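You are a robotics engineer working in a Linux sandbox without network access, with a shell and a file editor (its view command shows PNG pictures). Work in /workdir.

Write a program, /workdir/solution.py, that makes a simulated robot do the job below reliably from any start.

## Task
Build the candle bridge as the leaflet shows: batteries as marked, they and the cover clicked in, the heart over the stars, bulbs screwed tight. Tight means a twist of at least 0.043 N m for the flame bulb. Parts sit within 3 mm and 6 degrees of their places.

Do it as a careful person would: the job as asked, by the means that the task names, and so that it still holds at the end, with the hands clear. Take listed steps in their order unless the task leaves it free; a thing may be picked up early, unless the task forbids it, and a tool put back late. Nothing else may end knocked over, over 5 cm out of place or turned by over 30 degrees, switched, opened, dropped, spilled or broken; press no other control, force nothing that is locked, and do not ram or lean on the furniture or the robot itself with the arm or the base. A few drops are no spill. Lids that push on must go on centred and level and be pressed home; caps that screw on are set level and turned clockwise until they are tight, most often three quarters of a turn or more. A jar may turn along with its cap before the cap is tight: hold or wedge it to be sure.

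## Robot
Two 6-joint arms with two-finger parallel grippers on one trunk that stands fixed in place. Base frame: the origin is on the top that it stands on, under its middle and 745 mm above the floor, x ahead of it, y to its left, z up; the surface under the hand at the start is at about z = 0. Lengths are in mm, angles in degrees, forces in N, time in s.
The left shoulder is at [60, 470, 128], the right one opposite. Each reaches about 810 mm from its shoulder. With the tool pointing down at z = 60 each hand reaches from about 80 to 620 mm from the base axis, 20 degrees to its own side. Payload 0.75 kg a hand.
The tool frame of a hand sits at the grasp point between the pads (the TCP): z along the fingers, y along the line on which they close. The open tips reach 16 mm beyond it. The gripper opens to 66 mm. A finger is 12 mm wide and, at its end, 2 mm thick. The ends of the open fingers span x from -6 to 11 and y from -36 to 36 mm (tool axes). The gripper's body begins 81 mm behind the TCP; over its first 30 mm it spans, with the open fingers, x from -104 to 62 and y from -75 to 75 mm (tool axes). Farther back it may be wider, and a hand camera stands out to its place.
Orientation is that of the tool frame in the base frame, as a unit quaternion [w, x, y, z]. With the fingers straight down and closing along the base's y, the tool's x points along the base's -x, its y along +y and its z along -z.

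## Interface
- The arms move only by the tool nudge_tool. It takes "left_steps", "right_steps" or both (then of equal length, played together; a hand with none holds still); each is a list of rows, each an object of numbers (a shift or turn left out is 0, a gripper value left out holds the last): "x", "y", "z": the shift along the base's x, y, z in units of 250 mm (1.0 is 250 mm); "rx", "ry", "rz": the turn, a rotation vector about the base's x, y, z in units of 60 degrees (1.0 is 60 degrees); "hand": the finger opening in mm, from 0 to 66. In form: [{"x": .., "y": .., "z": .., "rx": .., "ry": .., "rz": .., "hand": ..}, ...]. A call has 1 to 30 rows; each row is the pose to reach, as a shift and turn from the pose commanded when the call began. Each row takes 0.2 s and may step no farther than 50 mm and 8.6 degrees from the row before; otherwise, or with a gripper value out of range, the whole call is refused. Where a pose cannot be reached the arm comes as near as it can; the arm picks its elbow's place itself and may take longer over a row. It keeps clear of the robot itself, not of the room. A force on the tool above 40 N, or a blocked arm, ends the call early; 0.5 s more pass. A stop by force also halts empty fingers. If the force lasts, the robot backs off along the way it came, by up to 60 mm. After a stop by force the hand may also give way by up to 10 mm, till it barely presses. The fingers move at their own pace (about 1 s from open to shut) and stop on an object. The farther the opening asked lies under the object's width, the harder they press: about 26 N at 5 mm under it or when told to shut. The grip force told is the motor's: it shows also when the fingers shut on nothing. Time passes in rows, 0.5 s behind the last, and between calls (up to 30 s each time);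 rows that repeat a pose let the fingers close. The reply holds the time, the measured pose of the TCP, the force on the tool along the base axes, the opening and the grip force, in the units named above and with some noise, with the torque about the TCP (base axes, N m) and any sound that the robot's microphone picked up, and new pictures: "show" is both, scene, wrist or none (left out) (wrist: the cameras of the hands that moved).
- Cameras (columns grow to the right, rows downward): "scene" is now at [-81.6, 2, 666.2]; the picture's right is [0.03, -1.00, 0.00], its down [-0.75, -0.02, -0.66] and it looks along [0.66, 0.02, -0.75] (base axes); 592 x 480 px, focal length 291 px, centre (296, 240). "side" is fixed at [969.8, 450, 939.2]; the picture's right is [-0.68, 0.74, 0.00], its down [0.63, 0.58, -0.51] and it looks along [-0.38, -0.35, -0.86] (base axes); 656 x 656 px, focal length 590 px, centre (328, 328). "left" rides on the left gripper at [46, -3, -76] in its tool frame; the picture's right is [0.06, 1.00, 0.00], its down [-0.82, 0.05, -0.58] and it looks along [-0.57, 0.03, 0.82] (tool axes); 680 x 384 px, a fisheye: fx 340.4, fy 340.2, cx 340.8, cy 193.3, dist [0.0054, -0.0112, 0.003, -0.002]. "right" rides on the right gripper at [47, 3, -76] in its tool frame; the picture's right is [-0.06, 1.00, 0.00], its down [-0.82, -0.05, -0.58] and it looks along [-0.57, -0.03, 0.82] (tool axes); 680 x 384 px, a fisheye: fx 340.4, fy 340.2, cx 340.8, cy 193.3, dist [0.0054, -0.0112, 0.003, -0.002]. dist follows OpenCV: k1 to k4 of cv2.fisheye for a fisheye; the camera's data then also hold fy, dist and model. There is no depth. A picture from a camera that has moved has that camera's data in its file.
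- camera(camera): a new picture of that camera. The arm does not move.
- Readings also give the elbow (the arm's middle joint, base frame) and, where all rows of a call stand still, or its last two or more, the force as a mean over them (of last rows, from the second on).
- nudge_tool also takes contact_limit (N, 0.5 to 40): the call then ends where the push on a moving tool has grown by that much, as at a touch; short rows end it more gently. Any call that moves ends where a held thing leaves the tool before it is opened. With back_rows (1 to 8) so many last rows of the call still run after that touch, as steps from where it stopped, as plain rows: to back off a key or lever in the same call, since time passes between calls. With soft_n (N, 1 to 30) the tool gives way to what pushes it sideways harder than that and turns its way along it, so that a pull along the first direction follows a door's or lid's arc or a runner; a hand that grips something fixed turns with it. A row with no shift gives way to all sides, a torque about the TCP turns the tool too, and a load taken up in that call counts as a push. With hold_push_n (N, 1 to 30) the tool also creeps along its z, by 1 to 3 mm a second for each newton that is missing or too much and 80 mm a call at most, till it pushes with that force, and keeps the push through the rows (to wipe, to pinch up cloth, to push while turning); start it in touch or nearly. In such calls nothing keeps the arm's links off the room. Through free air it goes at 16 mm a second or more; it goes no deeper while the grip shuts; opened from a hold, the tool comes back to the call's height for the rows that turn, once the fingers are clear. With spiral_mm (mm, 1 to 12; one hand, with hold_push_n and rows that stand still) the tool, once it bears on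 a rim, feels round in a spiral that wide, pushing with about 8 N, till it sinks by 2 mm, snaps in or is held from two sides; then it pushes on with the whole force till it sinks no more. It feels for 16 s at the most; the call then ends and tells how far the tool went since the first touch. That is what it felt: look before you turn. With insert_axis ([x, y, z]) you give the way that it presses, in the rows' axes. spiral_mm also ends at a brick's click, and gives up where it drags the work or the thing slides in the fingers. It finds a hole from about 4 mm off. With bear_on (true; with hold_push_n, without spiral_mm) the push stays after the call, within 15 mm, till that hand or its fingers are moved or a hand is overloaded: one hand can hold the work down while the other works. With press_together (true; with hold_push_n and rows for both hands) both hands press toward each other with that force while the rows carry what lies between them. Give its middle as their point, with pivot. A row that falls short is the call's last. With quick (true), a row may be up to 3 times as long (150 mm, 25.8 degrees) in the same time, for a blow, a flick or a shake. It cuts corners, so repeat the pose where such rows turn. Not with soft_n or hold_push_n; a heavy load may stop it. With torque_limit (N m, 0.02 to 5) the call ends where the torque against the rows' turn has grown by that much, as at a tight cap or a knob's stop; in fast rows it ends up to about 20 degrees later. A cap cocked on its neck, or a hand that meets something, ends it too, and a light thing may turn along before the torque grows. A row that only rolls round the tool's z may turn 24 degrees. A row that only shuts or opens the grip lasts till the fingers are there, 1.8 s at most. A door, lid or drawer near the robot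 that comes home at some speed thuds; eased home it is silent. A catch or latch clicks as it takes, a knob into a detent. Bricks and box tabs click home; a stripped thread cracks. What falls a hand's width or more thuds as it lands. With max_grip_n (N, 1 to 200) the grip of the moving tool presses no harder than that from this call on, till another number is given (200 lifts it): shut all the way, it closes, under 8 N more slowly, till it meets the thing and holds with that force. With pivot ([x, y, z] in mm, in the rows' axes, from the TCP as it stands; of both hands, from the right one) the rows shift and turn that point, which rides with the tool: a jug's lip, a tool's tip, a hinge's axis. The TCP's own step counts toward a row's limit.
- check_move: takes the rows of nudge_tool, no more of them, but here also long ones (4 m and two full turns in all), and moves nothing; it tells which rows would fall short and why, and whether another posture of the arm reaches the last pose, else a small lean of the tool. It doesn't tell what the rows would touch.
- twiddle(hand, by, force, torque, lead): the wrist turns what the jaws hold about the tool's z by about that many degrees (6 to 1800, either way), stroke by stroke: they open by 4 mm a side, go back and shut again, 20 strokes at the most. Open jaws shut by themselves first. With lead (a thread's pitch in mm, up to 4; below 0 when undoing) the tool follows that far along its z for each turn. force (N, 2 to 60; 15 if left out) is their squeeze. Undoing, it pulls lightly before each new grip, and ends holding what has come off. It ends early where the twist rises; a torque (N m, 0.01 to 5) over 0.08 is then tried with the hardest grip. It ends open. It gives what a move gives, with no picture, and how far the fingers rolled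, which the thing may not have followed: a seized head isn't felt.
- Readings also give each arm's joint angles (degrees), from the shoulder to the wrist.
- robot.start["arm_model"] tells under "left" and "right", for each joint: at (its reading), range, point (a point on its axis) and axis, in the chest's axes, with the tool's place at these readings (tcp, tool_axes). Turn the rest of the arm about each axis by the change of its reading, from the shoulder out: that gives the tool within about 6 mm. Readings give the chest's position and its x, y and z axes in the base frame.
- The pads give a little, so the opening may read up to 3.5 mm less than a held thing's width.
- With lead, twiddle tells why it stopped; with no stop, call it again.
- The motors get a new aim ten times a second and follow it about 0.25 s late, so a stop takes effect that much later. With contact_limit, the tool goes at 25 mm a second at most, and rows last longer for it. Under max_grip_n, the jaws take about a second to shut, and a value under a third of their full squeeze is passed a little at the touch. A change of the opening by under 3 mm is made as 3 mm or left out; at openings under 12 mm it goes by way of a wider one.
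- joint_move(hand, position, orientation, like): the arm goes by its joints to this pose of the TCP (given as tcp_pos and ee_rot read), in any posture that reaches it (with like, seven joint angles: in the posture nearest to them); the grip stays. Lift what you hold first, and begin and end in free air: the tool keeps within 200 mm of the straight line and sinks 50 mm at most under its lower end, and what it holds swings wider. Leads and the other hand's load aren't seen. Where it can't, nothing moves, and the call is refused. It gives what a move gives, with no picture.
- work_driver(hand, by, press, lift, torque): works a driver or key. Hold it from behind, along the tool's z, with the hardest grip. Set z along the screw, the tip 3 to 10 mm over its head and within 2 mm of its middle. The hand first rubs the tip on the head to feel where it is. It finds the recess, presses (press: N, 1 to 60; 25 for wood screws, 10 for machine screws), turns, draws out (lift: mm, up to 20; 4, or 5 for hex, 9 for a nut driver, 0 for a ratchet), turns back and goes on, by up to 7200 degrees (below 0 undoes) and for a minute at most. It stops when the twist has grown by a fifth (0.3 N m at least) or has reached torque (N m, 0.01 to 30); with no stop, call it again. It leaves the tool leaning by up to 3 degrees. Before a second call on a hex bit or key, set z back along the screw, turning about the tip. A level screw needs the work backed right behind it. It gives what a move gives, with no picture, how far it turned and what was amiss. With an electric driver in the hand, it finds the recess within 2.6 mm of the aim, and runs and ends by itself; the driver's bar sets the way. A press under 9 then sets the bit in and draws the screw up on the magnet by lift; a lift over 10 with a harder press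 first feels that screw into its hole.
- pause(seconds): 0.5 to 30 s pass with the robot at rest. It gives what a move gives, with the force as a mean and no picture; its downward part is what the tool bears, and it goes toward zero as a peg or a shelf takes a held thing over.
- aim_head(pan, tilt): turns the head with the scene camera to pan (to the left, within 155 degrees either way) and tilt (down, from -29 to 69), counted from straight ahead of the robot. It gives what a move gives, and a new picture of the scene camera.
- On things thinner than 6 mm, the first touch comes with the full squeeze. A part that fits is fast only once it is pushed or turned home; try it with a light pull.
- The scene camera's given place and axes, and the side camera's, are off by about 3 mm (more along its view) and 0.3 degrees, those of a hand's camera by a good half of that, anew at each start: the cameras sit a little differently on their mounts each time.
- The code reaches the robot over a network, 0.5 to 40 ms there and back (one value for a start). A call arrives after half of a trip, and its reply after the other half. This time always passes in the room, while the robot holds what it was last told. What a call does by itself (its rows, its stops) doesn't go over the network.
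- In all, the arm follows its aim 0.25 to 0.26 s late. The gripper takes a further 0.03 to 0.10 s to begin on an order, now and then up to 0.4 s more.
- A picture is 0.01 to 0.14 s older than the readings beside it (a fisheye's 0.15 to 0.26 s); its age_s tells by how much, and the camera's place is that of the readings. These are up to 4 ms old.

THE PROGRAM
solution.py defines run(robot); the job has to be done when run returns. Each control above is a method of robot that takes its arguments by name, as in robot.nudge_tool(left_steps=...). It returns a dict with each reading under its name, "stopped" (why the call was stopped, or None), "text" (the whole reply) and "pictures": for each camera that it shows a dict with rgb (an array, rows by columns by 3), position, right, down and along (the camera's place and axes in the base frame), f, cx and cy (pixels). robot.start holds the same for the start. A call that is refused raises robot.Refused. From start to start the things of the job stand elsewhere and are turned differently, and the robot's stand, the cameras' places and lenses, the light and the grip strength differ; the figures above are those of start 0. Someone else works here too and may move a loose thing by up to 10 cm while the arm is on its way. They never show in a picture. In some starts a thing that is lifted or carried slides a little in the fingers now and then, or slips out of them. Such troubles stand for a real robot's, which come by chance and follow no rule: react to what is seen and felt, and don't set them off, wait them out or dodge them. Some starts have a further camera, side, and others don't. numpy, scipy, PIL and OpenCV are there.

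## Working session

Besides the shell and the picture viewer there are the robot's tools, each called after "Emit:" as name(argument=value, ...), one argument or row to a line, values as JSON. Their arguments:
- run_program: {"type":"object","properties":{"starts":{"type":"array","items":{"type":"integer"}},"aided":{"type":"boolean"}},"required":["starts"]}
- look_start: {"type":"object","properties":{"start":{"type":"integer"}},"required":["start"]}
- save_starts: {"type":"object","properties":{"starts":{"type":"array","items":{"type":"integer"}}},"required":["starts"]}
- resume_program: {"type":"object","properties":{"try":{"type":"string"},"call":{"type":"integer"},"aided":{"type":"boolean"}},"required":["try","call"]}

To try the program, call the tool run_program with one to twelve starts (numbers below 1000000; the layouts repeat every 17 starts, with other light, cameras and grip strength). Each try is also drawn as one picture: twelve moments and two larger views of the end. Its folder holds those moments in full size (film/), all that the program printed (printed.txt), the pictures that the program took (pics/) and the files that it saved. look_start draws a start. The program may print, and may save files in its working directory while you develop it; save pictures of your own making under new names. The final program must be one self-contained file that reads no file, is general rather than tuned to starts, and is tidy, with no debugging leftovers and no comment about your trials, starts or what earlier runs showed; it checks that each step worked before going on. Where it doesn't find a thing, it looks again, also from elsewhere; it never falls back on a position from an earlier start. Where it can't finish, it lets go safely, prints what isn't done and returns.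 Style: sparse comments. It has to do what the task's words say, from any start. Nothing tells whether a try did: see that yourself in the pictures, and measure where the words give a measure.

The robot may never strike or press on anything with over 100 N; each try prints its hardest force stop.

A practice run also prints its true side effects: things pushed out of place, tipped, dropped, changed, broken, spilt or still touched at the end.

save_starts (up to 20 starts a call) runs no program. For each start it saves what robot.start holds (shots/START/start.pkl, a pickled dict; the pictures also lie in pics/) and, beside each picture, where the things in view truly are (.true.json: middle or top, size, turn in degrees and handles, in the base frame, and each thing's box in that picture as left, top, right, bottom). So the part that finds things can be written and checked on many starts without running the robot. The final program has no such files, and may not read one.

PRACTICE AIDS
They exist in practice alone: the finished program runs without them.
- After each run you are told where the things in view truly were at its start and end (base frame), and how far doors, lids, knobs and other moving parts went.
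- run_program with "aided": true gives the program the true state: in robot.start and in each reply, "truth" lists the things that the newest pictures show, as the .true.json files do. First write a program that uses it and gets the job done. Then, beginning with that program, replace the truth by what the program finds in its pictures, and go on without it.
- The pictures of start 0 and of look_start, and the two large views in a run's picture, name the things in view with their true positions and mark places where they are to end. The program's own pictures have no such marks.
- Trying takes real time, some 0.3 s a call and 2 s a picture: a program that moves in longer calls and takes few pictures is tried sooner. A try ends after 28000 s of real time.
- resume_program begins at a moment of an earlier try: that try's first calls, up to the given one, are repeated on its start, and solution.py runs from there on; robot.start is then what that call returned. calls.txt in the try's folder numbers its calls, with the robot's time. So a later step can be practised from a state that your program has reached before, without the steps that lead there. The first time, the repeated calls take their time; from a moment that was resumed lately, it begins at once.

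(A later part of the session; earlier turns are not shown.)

```bash
cd /workdir && ls && wc -l src/* dev/*.py dev/*.sh
```

```text
__pycache__
dev
old
pics
runs
shots
solution.py
src
start0
tmp
  118 src/10_geom.py
  283 src/20_shapes.py
  204 src/30_view.py
   46 src/35_find.py
  307 src/40_arm.py
  149 src/45_bench.py
  114 src/50_job.py
  427 src/60_steps.py
   13 dev/bulbs.py
  114 dev/devlib.py
    7 dev/ed.py
   13 dev/fr.py
   12 dev/leaf.py
    7 dev/lg.py
   15 dev/logger.py
   11 dev/m4.py
    8 dev/m5.py
   16 dev/mont.py
   18 dev/sum.py
   10 dev/sum2.py
   83 dev/tools.py
    9 dev/top.py
   63 dev/vis0.py
   10 dev/build.sh
    3 dev/go.sh
    3 dev/n.sh
 2063 total
```

```bash
cd /workdir && cat src/10_geom.py src/20_shapes.py
```

```text
"""Builds the advent candle bridge: batteries, cover, arch, drip rings, sleeves, bulbs.

Parts are located by fitting their edges in the hand cameras. The same fits calibrate each arm, whose
readings are off by degrees. Lengths are in mm and angles in degrees; poses are 4x4 matrices.
"""
from functools import partial

import cv2
import numpy as np
from scipy.ndimage import gaussian_filter1d
from scipy.spatial import ConvexHull
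from scipy.spatial.transform import Rotation

X, Y, Z = np.eye(3)
RAD = np.pi / 180


# ---------------------------------------------------------------- geometry

def unit(v):
    return v / (np.linalg.norm(v, axis=-1, keepdims=True) + 1e-12)


def norm(v):
    return float(np.linalg.norm(v))


def wrap(angle):
    return (angle + 180) % 360 - 180


def heading(v):
    return np.degrees(np.arctan2(v[1], v[0]))


def angle_between(a, b):
    return np.degrees(np.arccos(np.clip(unit(a) @ unit(b), -1, 1)))


def at(x=0., y=0., z=0.):
    T = np.eye(4)
    T[:3, 3] = x, y, z
    return T


def turn(vector):
    T = np.eye(4)
    T[:3, :3] = cv2.Rodrigues(np.asarray(vector, float) * RAD)[0]
    return T


def flat(x, y, z, yaw):
    return at(x, y, z) @ turn(Z * yaw)


def pos(T):
    return T[:3, 3].copy()


def yaw_of(T):
    return heading(T[:3, 0])


def lean_of(T):
    return angle_between(T[:3, 2], Z)


def rotvec(T):
    return Rotation.from_matrix(T[:3, :3]).as_rotvec(degrees=True)


def inv(T):
    return np.linalg.inv(T)


def carry(T, points):
    return np.asarray(points, float) @ T[:3, :3].T + T[:3, 3]


def shifted(T, shift):
    return at(*shift) @ T


def up(T, height):
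    return shifted(T, Z * height)


def level(T):
    return flat(*pos(T), yaw_of(T))


def upright(T):
    """T turned the shortest way that makes its z vertical."""
    return twisted(T, np.r_[0, 0, 0, unit(np.cross(T[:3, 2], Z)) * lean_of(T)])


def twisted(T, twist, about=None):
    """T turned by twist[3:] about a point (its own origin by default), then shifted by twist[:3]."""
    about = pos(T) if about is None else about
    return at(*(about + twist[:3])) @ turn(twist[3:]) @ at(*-about) @ T


def twist_between(A, B):
    return np.r_[pos(B) - pos(A), rotvec(B @ inv(A))]


def lever(r):
    """Maps a twist about a point to the same twist about the point r further on."""
    A = np.eye(6)
    A[:3, 3:] = np.cross(np.eye(3), r).T * RAD
    return A


def downward(yaw, tilt=0., toward=None):
    """Fingers down with the camera facing yaw; the tips are swung out by tilt toward a heading."""
    toward = yaw if toward is None else toward
    return turn(Z * toward) @ turn(-Y * tilt) @ turn(Z * (yaw - toward)) @ turn(Y * 180)


# ---------------------------------------------------------------- part models

# An edge is sought as a rise, from outside to inside, of one of these mixes of log R, G, B, or as any change.
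MIXES = np.array([[1, -1, 0], [.33, .33, .33], [-.33, -.33, -.33], [-.6, 0, .6], [.6, 0, -.6], [-1.2, 1.2, 0],
                  [1, -2, 1], [0, 0, .8], [0, 0, 0]], np.float32)
RED, LIGHT, DARK, BLUE, GOLD, GREEN, GREY, PALE, ANY = range(len(MIXES))


def spokes(axis, n):
    u = unit(np.cross(axis, X if abs(axis[0]) < .9 else Y))
    t = np.arange(n)[:, None] * 2 * np.pi / n
    return np.cos(t) * u + np.sin(t) * np.cross(axis, u)


class Shape:
    """Visible edges and occluding convex solids of a rigid thing."""

    def __init__(self):
        self.sharp, self.round, self.solids, self.corners = [], [], [], []

    def solid(self, points):
        self.solids.append(np.unique(ConvexHull(points).equations.round(5), axis=0))
        self.corners.append(np.array(points, float))
        return self

    def box(self, low, high):
        return self.solid([(x, y, z) for x in (low[0], high[0]) for y in (low[1], high[1]) for z in (low[2], high[2])])

    def edge(self, a, b, face, side, kind, crease=None, gap=4.):
        """An edge of the face with normal `face`; `side` is the normal of the face beyond it."""
        a, b = np.array(a, float), np.array(b, float)
        n = max(2, int(norm(b - a) / gap))
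        points = a + (np.arange(n)[:, None] + .7) / (n + .4) * (b - a)
        self._add(points, unit(b - a), face, side, kind, crease)
        return self

    def _add(self, points, along, face, side, kind, crease):
        columns = [np.broadcast_to(v, points.shape) for v in (points, along, face, side)]
        kinds = np.tile([-1 if k is None else k for k in (kind, crease)], (len(points), 1))
        self.sharp.append(np.hstack(columns + [kinds]))

    def outline(self, corners, face, kind, crease=None, gap=4., hole=False, skip=()):
        corners = np.array(corners, float)
        area = np.cross(corners, np.roll(corners, -1, 0)).sum(0) @ face
        for i, (a, b) in enumerate(zip(corners, np.roll(corners, -1, 0))):
            if i not in skip:
                side = unit(np.cross(b - a, face)) * np.sign(area) * (-1 if hole else 1)
                self.edge(a, b, face, side, kind, crease, gap)
        return self

    def circle(self, centre, radius, face, kind, crease=None, hole=False, n=28):
        out = spokes(face, n)
        self._add(np.array(centre) + radius * out, np.cross(face, out), face, -out if hole else out, kind, crease)
        return self

    def foot(self, centre, radius, axis, kind, n=28):
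        """The far rim of a cylinder, seen past its wall."""
        out = spokes(axis, n)
        self._add(np.array(centre) + radius * out, np.cross(axis, out), out, -axis, kind, None)
        return self

    def bulges(self, profile, kind, n=40):
        """The rims at which an upright body of revolution bends."""
        out = spokes(Z, n)
        for (a, ra), (b, rb), (c, rc) in zip(profile, profile[1:], profile[2:]):
            below, above = unit(out * (b - a) + Z * (ra - rb)), unit(out * (c - b) + Z * (rb - rc))
            self._add(Z * b + rb * out, np.cross(Z, out), above, below, kind, None)
        return self

    def turned(self, origin, axis, profile, kind, gap=3., solid=True):
        """The silhouette of a body of revolution; profile lists (height, radius)."""
        h, r = np.array(profile, float).T
        if kind is not None:
            n = max(2, int((h[-1] - h[0]) / gap))
            s = h[0] + (np.arange(n) + .6) / (n + .2) * (h[-1] - h[0])
            slope = (np.interp(s + .5, h, r) - np.interp(s - .5, h, r))
            self.round.append(np.c_[np.array(origin) + s[:, None] * axis, np.tile(axis, (n, 1)),
                                    np.interp(s, h, r), slope, np.full(n, kind)])
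        if solid:
            out, few = spokes(axis, 12), slice(None, None, max(1, len(h) // 4))
            self.solid(np.vstack([np.array(origin) + a * axis + b * out for a, b in zip(h[few], r[few])]))
        return self

    def block(self, low, high, kind, crease=None, gap=4., solid=True):
        (a, b, c), (d, e, f) = low, high
        top = np.array([(a, b, f), (d, b, f), (d, e, f), (a, e, f)], float)
        self.outline(top, Z, kind, crease, gap)
        for i, normal in enumerate((-Y, X, Y, -X)):
            p, q, down = top[i], top[(i + 1) % 4], Z * (c - f)
            self.outline([p, q, q + down, p + down], normal, kind, gap=gap, skip=(0,))
        return self.box(low, high) if solid else self

    def add(self, other, T=np.eye(4), edges=True):
        R = T[:3, :3]
        for s in other.sharp if edges else ():
            self.sharp.append(np.c_[carry(T, s[:, :3]), (s[:, 3:12].reshape(-1, 3) @ R.T).reshape(-1, 9), s[:, 12:]])
        for s in other.round if edges else ():
            self.round.append(np.c_[carry(T, s[:, :3]), s[:, 3:6] @ R.T, s[:, 6:]])
        self.solids += [s @ inv(T) for s in other.solids]
        self.corners += [carry(T, c) for c in other.corners]
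        return self

    def gap(self, points):
        """How far each point lies outside the solids."""
        planes = np.vstack(self.solids)
        firsts = np.cumsum([0] + [len(s) for s in self.solids[:-1]])
        return np.maximum.reduceat(points @ planes[:, :3].T + planes[:, 3], firsts, axis=-1).min(-1)

    def hides(self, eye, points, spare=1.5, grow=0.):
        ray = points - eye
        end = 1 - spare / np.linalg.norm(ray, axis=1)
        hidden = np.zeros(len(points), bool)
        for planes in self.solids:
            rate = ray @ planes[:, :3].T
            t = -(planes[:, :3] @ eye + planes[:, 3] - grow) / np.where(abs(rate) < 1e-9, 1e-9, rate)
            enter = np.where(rate < 0, t, 0).max(1)
            hidden |= enter < np.minimum(np.where(rate >= 0, t, np.inf).min(1), end)
        return hidden

    def edges(self, eye):
        """Points on visible edges, the outward normals of their planes of sight, and their kinds."""
        found = []
        if self.sharp:
            s = np.vstack(self.sharp)
            p, along, face, side = s[:, 0:3], s[:, 3:6], s[:, 6:9], s[:, 9:12]
            sight = unit(eye - p)
            facing = (side * sight).sum(1)
            kind = np.where(facing > 0, s[:, 13], s[:, 12])
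            kind = np.where((facing > 0) & (facing < .04) & (s[:, 12] != s[:, 13]), -1, kind)
            out = unit(np.cross(sight, along))
            across = np.cross(along, face)
            out *= np.sign((out * across).sum(1) * (across * side).sum(1))[:, None]
            found.append(np.c_[p, out, kind][((face * sight).sum(1) > .08) & (kind >= 0)])
        if self.round:
            s = np.vstack(self.round)
            centre, axis, r, slope = s[:, 0:3], s[:, 3:6], s[:, 6], s[:, 7]
            height = ((eye - centre) * axis).sum(1)
            radial = eye - centre - height[:, None] * axis
            c = (r + slope * height) / (np.linalg.norm(radial, axis=1) + 1e-9)
            for sign in (1, -1):
                out = (c[:, None] * unit(radial)
                       + sign * np.sqrt(np.clip(1 - c * c, 0, 1))[:, None] * np.cross(axis, unit(radial)))
                found.append(np.c_[centre + r[:, None] * out, unit(out - slope[:, None] * axis), s[:, 8]][abs(c) < .97])
        e = np.vstack(found)
        e = e[~self.hides(eye, e[:, :3], grow=-.4)]
        return e[:, :3], e[:, 3:6], e[:, 6].astype(int)


def rectangle(x, length, width, z):
    return [(x + a * length / 2, b * width / 2, z) for a, b in ((-1, -1), (1, -1), (1, 1), (-1, 1))]


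PLINTH_TOP, SEAT_Z, SEATS = 42., 21., (-61., 0., 61.)
POSTS, STEPS, POST_TALL, TENON = (-120., -60., 0., 60., 120.), (34., 69., 104., 69., 34.), 70.3, 17.6
ARCH_Z, RING_FLOOR, BELLY, LOOSE_DEPTH, TIGHT_DEPTH = 42.5, 3.1, 22., 6., 9.6
TRAY_Z, TRAY_LONG, TRAY_WIDE, TRAY_RIM = 4., 340., 250., 14.
SHEET = np.array([(0., -210, 0), (0, 210, 0), (-148, 210, 257), (-148, -210, 257)])
FLAME = [(10, 6), (13, 7.6), (17, 9.5), (22, 9.7), (27, 9.4), (33, 7.65), (39, 5.8), (45, 3.25), (50, .95)]


def plinth_shape(marks=(0, 0, 0)):
    """Origin under its middle; the stars face -y. Each seat's mark has its plus end toward the given heading."""
    s = Shape().block((-168, -38, 0), (168, 38, PLINTH_TOP), RED, LIGHT, 6, solid=False)
    for low, high in (((-168, -38), (168, -28.2)), ((-168, 28.2), (168, 38)),
                      ((-168, -38), (-92.2, 38)), ((92.2, -38), (168, 38))):
        s.box((*low, 0), (*high, PLINTH_TOP))
    for x in (-135, 135):
        s.outline(rectangle(x, 31, 19, PLINTH_TOP), Z, LIGHT, LIGHT, 3, hole=True)
    s.outline(rectangle(0, 184.4, 56.4, PLINTH_TOP), Z, RED, LIGHT, 4, hole=True)
    mark = Shape().outline(rectangle(-6.2, 32.6, 20.4, 0), Z, BLUE, BLUE, 4, skip=(1, 3))
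    mark.edge((10.1, -9, 0), (10.1, 9, 0), Z, X, BLUE, BLUE, 3)
    for x, way in zip(SEATS, marks):
        s.add(mark, flat(x, 0, 8.2, way))
    for x in (-91.5, -30.5, 30.5, 91.5):
        s.box((x - 5.5, -9, 8), (x + 5.5, 9, 27))
    return s


def ring_shape():
    s = Shape().turned((0, 0, 0), Z, [(0, 18), (12, 18)], GOLD, solid=False).foot((0, 0, 0), 18, Z, GOLD)
    s.circle((0, 0, 12), 18.05, Z, GOLD, LIGHT, n=36).circle((0, 0, 12), 15.75, Z, ANY, ANY, hole=True, n=32)
    s.circle((0, 0, RING_FLOOR), 7.3, Z, ANY, ANY, hole=True, n=20)
    for k in range(12):
        s.solid(carry(turn(Z * 30 * k), [(r, g * r * .27, z) for r in (15.5, 17.4) for g in (-1, 1) for z in (0, 12)]))
    return s


def sleeve_shape():
    s = Shape().turned((0, 0, 0), Z, [(0, 10.9), (65, 10.9)], PALE).foot((0, 0, 0), 10.9, Z, PALE, 24)
    return s.circle((0, 0, 65), 10.9, Z, PALE, LIGHT).circle((0, 0, 65), 7.3, Z, LIGHT, LIGHT, hole=True)


def bulb_shape():
    """Origin under its screw base."""
    return Shape().turned((0, 0, 0), Z, FLAME, GOLD, gap=1.2).bulges(FLAME, GOLD)


def cell_shape():
    """Origin in its middle, x toward the white plus end."""
    s = Shape().turned((0, 0, 0), X, [(-23.5, 13), (10, 13)], BLUE, gap=2., solid=False)
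    s.turned((0, 0, 0), X, [(12, 13), (22, 13)], LIGHT, gap=2., solid=False)
    s.foot((-24.5, 0, 0), 12.5, X, BLUE).foot((11, 0, 0), 13, -X, BLUE).foot((22.8, 0, 0), 12.5, -X, LIGHT)
    return s.turned((0, 0, 0), X, [(-24.5, 13), (22.8, 13)], None)


def cover_shape(kind=GREY):
    """Origin under the middle of its plate."""
    s = Shape().outline(rectangle(0, 190, 60, 2.8), Z, kind, kind, gap=3).box((-95, -30, -4), (95, 30, 3))
    return s.block((-17.5, -5.4, 3), (17.5, 5.4, 16.5), ANY, gap=3)


def post_shape():
    s = Shape().turned((0, 0, 0), Z, [(0, 6.5), (POST_TALL, 6.5)], None)
    s.turned((0, 0, 0), Z, [(1, 6.5), (58, 6.5)], ANY, solid=False).foot((0, 0, 0), 6.5, Z, DARK, 12)
    s.turned((0, 0, 0), Z, [(60, 6.5), (69.5, 6.5)], ANY, solid=False).foot((0, 0, 58.9), 6.5, Z, GOLD, 14)
    return s.circle((0, 0, POST_TALL), 4.65, Z, LIGHT, LIGHT, hole=True, n=24)


def arch_shape():
    """Origin between the shoulders of its tenons; the heart faces -y."""
    s = Shape()
    half = [(0, 67.3), (113.3, 0), (154.8, 0), (154.8, 34), (90, 34), (90, 69), (30, 69), (30, 104)]
    profile = half + [(-x, z) for x, z in half[:0:-1]]
    for y in (-11.85, 11.85):
        s.outline([(x, y, z) for x, z in profile], Y * np.sign(y), ANY, ANY, gap=5)
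    for (x, long), z in zip(((-122.4, 64.8), (-60, 60), (0, 60), (60, 60), (122.4, 64.8)), STEPS):
        s.outline(rectangle(x, long, 23.7, z), Z, ANY, gap=5, skip=(3,) if x > 0 else (1,) if x < 0 else ())
    for sign in (-1, 1):
        for piece in ([(0, 67.3), (30, 49.5), (30, 104), (0, 104)], [(30, 49.5), (90, 13.8), (90, 69), (30, 69)],
                      [(90, 13.8), (113.3, 0), (154.8, 0), (154.8, 34), (90, 34)]):
            s.solid([(sign * x, y, z) for x, z in piece for y in (-11.85, 11.85)])
        s.block((sign * 135 - 15.1, -9, -TENON), (sign * 135 + 15.1, 9, 0), ANY, gap=2)
    for x, z in zip(POSTS, STEPS):
        s.add(post_shape(), at(x, 0, z))
    return s


def tray_shape():
    s = Shape()
    for axis, along, a, b in ((X, Y, TRAY_LONG / 2, TRAY_WIDE / 2), (Y, X, TRAY_WIDE / 2, TRAY_LONG / 2)):
        for out in (axis, -axis):
            ends = [out * a + along * (b - 20) * k for k in (-1, 1)]
            wall = unit(out - .35 * Z)
            s.edge(ends[0] + Z * TRAY_RIM, ends[1] + Z * TRAY_RIM, Z, wall, GREEN, gap=6)
            s.edge(ends[0] - 5 * out, ends[1] - 5 * out, wall, -Z, GREEN, gap=6)
            s.solid([end - out * k + Z * z for end in ends for k, z in ((6, 0), (9, 0), (1, TRAY_RIM), (5, TRAY_RIM))])
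    return s


def leaflet_shape():
    """Origin in the middle of the sheet's foot, which faces x."""
    normal = unit(np.array([257., 0, 148]))
    s = Shape().outline(SHEET, normal, PALE, gap=10).outline(SHEET, -normal, PALE, gap=10)
    s.outline(rectangle(-95, 188, 420, 1), Z, BLUE, BLUE, gap=8, skip=(1,))
    return s.solid(np.vstack([SHEET, SHEET - 2 * normal]))


def upper_arm_shape():
    """Origin at the shoulder, z along the link."""
    return Shape().solid([(x, sign * y, z) for sign in (-1, 1) for x, y, z in (
        (-22, 20, -15), (22, 20, -15), (-22, 47, 262), (-22, 47, 325), (82, 47, 272), (82, 47, 325))])


def finger_shape(opening):
    """The fingers in the tool frame."""
    s = Shape()
    rows = [(17.5, -3, 8, -.1, 3.3), (-20, -18, 14, 3.5, 25.8), (-38, -29, 20, 3.6, 27), (-50, -34, 30, 4.5, 28),
            (-70, -37, 30, 6, 28)]
    for sign in (-1, 1):
        for pair in zip(rows, rows[1:]):
            s.solid([(x, sign * (opening / 2 + y), z) for z, *xy in pair for x in xy[:2] for y in xy[2:]])
    return s


def fingertip_shape(opening):
    s = Shape()
    for sign in (-1, 1):
        a, b, c, d, e = (np.array([(-2.37, .43, 17.12), (7.51, .43, 17.12), (-15.54, 4.05, -20), (7.51, 3.18, 17.12),
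                                   (13.41, 25.31, -20)]) + Y * opening / 2) * (1, sign, 1)
        s.edge(a, b, -sign * Y, Z, DARK, gap=1.).edge(a, c, -sign * Y, -X, DARK, gap=2.)
        s.edge(d, e, X, sign * Y, DARK, gap=2.)
    return s
```

```bash
cd /workdir && cat src/30_view.py src/35_find.py
```

```text
# ---------------------------------------------------------------- pictures and fitting

class View:
    """A picture with the pose of its camera and whatever blocks its sight."""

    def __init__(self, picture):
        self.rgb = picture['rgb'].astype(np.float32)
        u, _, v = np.linalg.svd(np.c_[picture['right'], picture['down'], picture['along']])
        self.pose = at(*picture['position'])
        self.pose[:3, :3] = u @ v
        self.f = np.array([picture['f'], picture.get('fy', picture['f'])])
        self.centre = np.array([picture['cx'], picture['cy']]) - .5
        self.dist = picture.get('dist')
        self.log = np.log(cv2.GaussianBlur(self.rgb, (0, 0), .8) + 12)
        self.blocker = Shape()
        self.doubt = np.zeros((6, 0))
        self._slopes = {}

    def _bend(self, t):
        return t * (1 + t * t * np.polyval(self.dist[::-1], t * t))

    def pixels(self, q):
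        if self.dist is None:
            return q[..., :2] / np.maximum(q[..., 2:], 1e-3) * self.f + self.centre
        r = np.hypot(q[..., 0], q[..., 1]) + 1e-9
        t = np.minimum(np.arctan2(r, q[..., 2]), 1.5)
        return q[..., :2] * (self._bend(t) / r)[..., None] * self.f + self.centre

    def project(self, points):
        return self.pixels(carry(inv(self.pose), points))

    def mm_per_px(self, q):
        return np.linalg.norm(q, axis=-1) / self.f[0]

    def rays(self, uv):
        m = (np.asarray(uv, float) - self.centre) / self.f
        r = np.linalg.norm(m, axis=-1, keepdims=True) + 1e-9
        t = np.arctan(r) if self.dist is None else r
        for _ in range(0 if self.dist is None else 4):
            t = t + r - self._bend(t)
        return np.concatenate([m / r * np.sin(t), np.cos(t)], -1) @ self.pose[:3, :3].T

    def on_level(self, uv, z):
        d = self.rays(uv)
        return pos(self.pose) + d * (z - self.pose[2, 3]) / np.minimum(d[..., 2:], -.02)

    def inside(self, uv, rim=4):
        h, w = self.rgb.shape[:2]
        ok = (uv[..., 0] > rim) & (uv[..., 0] < w - 1 - rim) & (uv[..., 1] > rim) & (uv[..., 1] < h - 1 - rim)
        return ok if self.dist is None else ok & (np.linalg.norm(uv - self.centre, axis=-1) < 355)

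    def clear(self, q):
        """Which points (camera frame) the picture can show."""
        return self.inside(self.pixels(q)) & ~self.blocker.hides(np.zeros(3), q, spare=0, grow=1.2)

    def slopes(self, blur):
        if blur not in self._slopes:
            smooth = cv2.GaussianBlur(self.log, (0, 0), blur)
            self._slopes[blur] = [np.gradient(smooth, axis=a) * 2.5 * np.hypot(blur, 1.3) for a in (1, 0)]
        return self._slopes[blur]

    def sample(self, image, uv):
        uv = uv.astype(np.float32)
        return cv2.remap(image, uv[..., 0], uv[..., 1], cv2.INTER_LINEAR, borderMode=cv2.BORDER_REPLICATE)


class Fit:
    """Fits a shape to a view. The columns of `slack` are the one-sigma twists that its pose may take."""

    def __init__(self, view, shape, pose, slack, camera=True, search=True):
        self.view, self.shape, self.prior = view, shape, pose
        self.doubt = view.doubt if camera else np.zeros((6, 0))
        self.k = self.doubt.shape[1]
        self.slack = slack
        self.basis = np.c_[-lever(pos(pose) - pos(view.pose)) @ self.doubt, slack]
        self.z = np.zeros(self.basis.shape[1])
        self.information = np.zeros((len(self.z),) * 2)
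        self.seen = self.matched = 0
        self.scatter = np.inf
        best = None
        for z in self._starts() if search else [self.z]:
            self.z = z
            for reach in (7, 5, 3.5, 2.5, 2.5):
                self._refine(reach)
            merit = self.matched - .4 * self.seen - self.z @ self.z
            if best is None or merit > best[0]:
                best = merit, self.z, self.information, self.seen, self.matched, self.scatter
        _, self.z, self.information, self.seen, self.matched, self.scatter = best
        self.camera, self.pose = self._poses(self.z)
        self.share = self.matched / max(self.seen, 1)

    def _poses(self, z):
        return (twisted(self.view.pose, self.doubt @ z[:self.k]), twisted(self.prior, self.slack @ z[self.k:]))

    def _edges(self, z, everywhere=False):
        camera, pose = self._poses(z)
        T = inv(camera) @ pose
        p, out, kind = self.shape.edges(pos(inv(T)))
        q, out = carry(T, p), out @ T[:3, :3].T
        keep = self.view.inside(self.view.pixels(q), -30) if everywhere else self.view.clear(q)
        q, out, kind = q[keep], out[keep], kind[keep]
        R = camera[:3, :3]
        arm = (q - pos(T)) @ R.T
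        basis = np.c_[-lever(pos(pose) - pos(camera)) @ self.doubt, self.slack]
        moves = basis[None, :3] + np.cross(basis[3:].T[None] * RAD, arm[:, None]).transpose(0, 2, 1)
        return q, out, kind, np.einsum('ji,njk->nik', R, moves)

    def _starts(self):
        """Promising poses from a random search over the prior, narrowed in rounds."""
        view, rng = self.view, np.random.default_rng(0)
        q, out, kind, moves = self._edges(self.z, everywhere=True)
        if len(q) < 6:
            return [self.z]
        pick = rng.permutation(len(q))[:220]
        q, out, kind, moves = q[pick], out[pick], kind[pick], moves[pick]
        uv, mix = view.pixels(q), MIXES[np.where(kind == ANY, LIGHT, kind)]
        normal = unit(view.pixels(q + .2 * out) - uv)
        grid = np.stack(np.meshgrid(np.arange(0, view.rgb.shape[1], 4.), np.arange(0, view.rgb.shape[0], 4.)), -1)
        rays = view.rays(grid.reshape(-1, 2)) @ view.pose[:3, :3]
        usable = view.clear(rays * np.median(np.linalg.norm(q, axis=1))).reshape(grid.shape[:2]).astype(np.float32)
        sensitivity = (view.pixels(q[:, None] + .02 * moves.transpose(0, 2, 1)) - uv[:, None]) / .02
        gain, axes = np.linalg.eigh(np.einsum('nia,nja->ij', sensitivity, sensitivity) / len(q))
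        gain = np.sqrt(np.maximum(gain, 1e-9))
        if gain.max() < 1.5:
            return [self.z]

        def score(zs, blur):
            p = view.pixels(q + np.einsum('nik,sk->sni', moves, zs))
            gx, gy = (np.einsum('snc,nc->sn', view.sample(g, p), mix) for g in view.slopes(blur))
            rise = -(gx * normal[:, 0] + gy * normal[:, 1])
            rise = np.where(kind == ANY, abs(rise), rise)
            rise = np.clip((rise - .6 * abs(gx * normal[:, 1] - gy * normal[:, 0])) / .3, 0, 1)
            ok = view.sample(usable, p / 4) * view.inside(p)
            return (rise * ok + .25 * (1 - ok)).mean(1) - .004 * (zs * zs).sum(1)

        live = gain > .7
        zs = (rng.normal(size=(int(np.clip(60 * gain.max(), 300, 3000)), len(gain))) * 1.3 * live) @ axes.T
        starts = zs[:0]
        for blur, step in ((5., 7.), (5., 5.), (3., 3.5), (3., 2.5), (1.5, 2.), (1.5, 0.)):
            if blur > gain.max() and step:
                continue
            order = np.argsort(-score(zs, blur))
            starts = []
            for z in zs[order[:400]]:
                if len(starts) < 12 and all(norm((z - s) @ axes * gain) > 3 + step for s in starts):
                    starts.append(z)
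            noise = rng.normal(size=(70 * len(starts), len(gain))) * np.minimum(step / gain, .8) * live
            zs = np.vstack([starts, np.repeat(starts, 70, 0) + noise @ axes.T])
        return starts[:3]

    def _offsets(self, q, out, kind, reach):
        """How far out (px) the picture's edge lies from each model point, and how sure that is."""
        view = self.view
        t = np.arange(-reach - 4, reach + 4.1, .5)
        uv = view.pixels(q[:, None] + out[:, None] * (view.mm_per_px(q)[:, None] * t)[..., None])
        slope = -gaussian_filter1d(view.sample(view.log, uv), 1.5, axis=1, order=1) * 8
        rise = np.where(kind[:, None] == ANY, .5 * np.linalg.norm(slope, axis=2),
                        np.einsum('ntc,nc->nt', slope, MIXES[kind]))
        peak = (rise[:, 8:-8] >= rise[:, 7:-9]) & (rise[:, 8:-8] >= rise[:, 9:-7])
        merit = np.minimum(rise[:, 8:-8], .5) * peak * np.exp(-.5 * (t[8:-8] / reach) ** 2)
        rows, i = np.arange(len(q)), merit.argmax(1) + 8
        strength = np.where(merit.max(1) > 0, rise[rows, i], 0)

        # The edge lies where the colour changes fastest between the colours on its two sides.
        colour = view.sample(view.rgb, uv)
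        change = unit(colour[rows, i + 5] - colour[rows, i - 5])
        steep = gaussian_filter1d(np.einsum('ntc,nc->nt', colour, change), 2., order=1)
        i = i - 3 + steep[rows[:, None], i[:, None] + np.arange(-3, 4)].argmax(1)
        a, b, c = steep[rows, i - 1], steep[rows, i], steep[rows, i + 1]
        offset = t[i] + .25 * np.clip((a - c) / np.minimum(a - 2 * b + c, -1e-6), -1, 1)
        return offset, np.clip((strength - .05) / .1, 0, 1)

    def _refine(self, reach):
        q, out, kind, moves = self._edges(self.z)
        self.seen, self.matched = len(q), 0
        if len(q) < 4:
            return
        offset, sure = self._offsets(q, out, kind, reach)
        J = np.einsum('ni,nik->nk', out, moves) / self.view.mm_per_px(q)[:, None]
        step, spread = np.zeros(len(self.z)), reach / 4
        for _ in range(6):
            miss = offset - J @ step
            weight = sure / (1 + (miss / spread) ** 2) ** 2 / (1.5 * spread) ** 2
            self.information = J.T @ (weight[:, None] * J)
            step = np.linalg.solve(self.information + np.eye(len(step)), J.T @ (weight * offset) - self.z)
        self.z = self.z + step
        miss = abs(offset - J @ step)
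        good = (sure > .3) & (miss < 1.2)
        self.matched = int(good.sum())
        self.scatter = float(np.sqrt(np.mean(miss[good] ** 2))) if good.any() else np.inf

    def spread(self):
        """The one-sigma twists that remain of the pose as the camera sees it."""
        return self.basis @ np.linalg.cholesky(np.linalg.inv(self.information + np.eye(len(self.z))))

    def good(self, share=.55, count=20):
        return self.share >= share and self.matched >= count


def slack(shift=0., rise=0., tilt=0., spin=0.):
    """Twists for a thing that stands on a level surface."""
    return np.diag([shift, shift, rise, tilt, tilt, spin])

# ---------------------------------------------------------------- finding things by colour

def coloured(log, name):
    """Which pixels (log R, G, B) have a thing's colour."""
    warm, yellow, light = log[..., 0] - log[..., 1], log[..., 1] - log[..., 2], log.mean(-1)
    return {'red': (warm > .48) & (yellow < .62 * warm),
            'green': (warm < .01) & (yellow > .08) & (yellow < .5),
            'blue': (warm < .04) & (yellow < -.04),
            'gold': (yellow > .6) & (warm < .8 * yellow),
            'grey': (abs(warm - .07) < .08) & (abs(yellow - .08) < .11) & (light > 3.7) & (light < 4.7),
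            'pale': (abs(warm - .07) < .09) & (yellow < .28) & (yellow > .03),
            'white': (abs(warm - .07) < .09) & (yellow < .28) & (yellow > .03) & (light > 4.6)}[name]


def share(view, colour, T, xs, ys, zs):
    """How much of a patch, given by its grid lines in the frame T, has a colour; None if it isn't in the picture."""
    points = carry(T, np.stack(np.meshgrid(xs, ys, zs), -1).reshape(-1, 3))
    shown = view.clear(carry(inv(view.pose), points))
    if shown.mean() < .5:
        return None
    return coloured(view.sample(view.log, view.project(points[shown])[None])[0], colour).mean()


def scan(view, colour, height, long, wide, yaws, xs, ys, cell=4.):
    """The pose at which a level rectangle best covers a colour, and how well it does."""
    x, y = np.meshgrid(np.arange(*xs, cell), np.arange(*ys, cell))
    uv = view.project(np.stack([x, y, 0 * x + height], -1))
    mask = (coloured(view.sample(view.log, uv), colour) & view.inside(uv)).astype(np.float32)
    r = int(np.hypot(long, wide) / 2 / cell) + 6
    grid = np.stack(np.meshgrid(*[np.arange(-r, r + 1) * cell] * 2), -1)
    best = -np.inf, None
    for yaw in yaws:
        out = (abs(grid @ turn(Z * yaw)[:2, :2]) - (long / 2, wide / 2)).max(-1)
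        kernel = ((out < 0) - .7 * ((out >= 0) & (out < 20))) / (out < 0).sum()
        score = cv2.filter2D(mask, -1, kernel.astype(np.float32), borderType=cv2.BORDER_CONSTANT)
        i = np.unravel_index(score.argmax(), score.shape)
        if score[i] > best[0]:
            best = score[i], flat(x[i], y[i], 0, yaw)
    return best[1], best[0]


# For each large thing: colour, height, length, width, headings, where to seek it, and its origin's offset.
LARGE = {'plinth': ('red', 30, 336, 90, range(0, 180, 4), (230, 720), (-620, 620), 0),
         'left tray': ('green', 8, 340, 250, range(-44, 46, 3), (230, 720), (100, 700), 0),
         'right tray': ('green', 8, 340, 250, range(-44, 46, 3), (230, 720), (-700, 0), 0),
         'leaflet': ('pale', 0, 188, 420, range(-20, 21, 2), (0, 330), (-420, 420), 94)}
```

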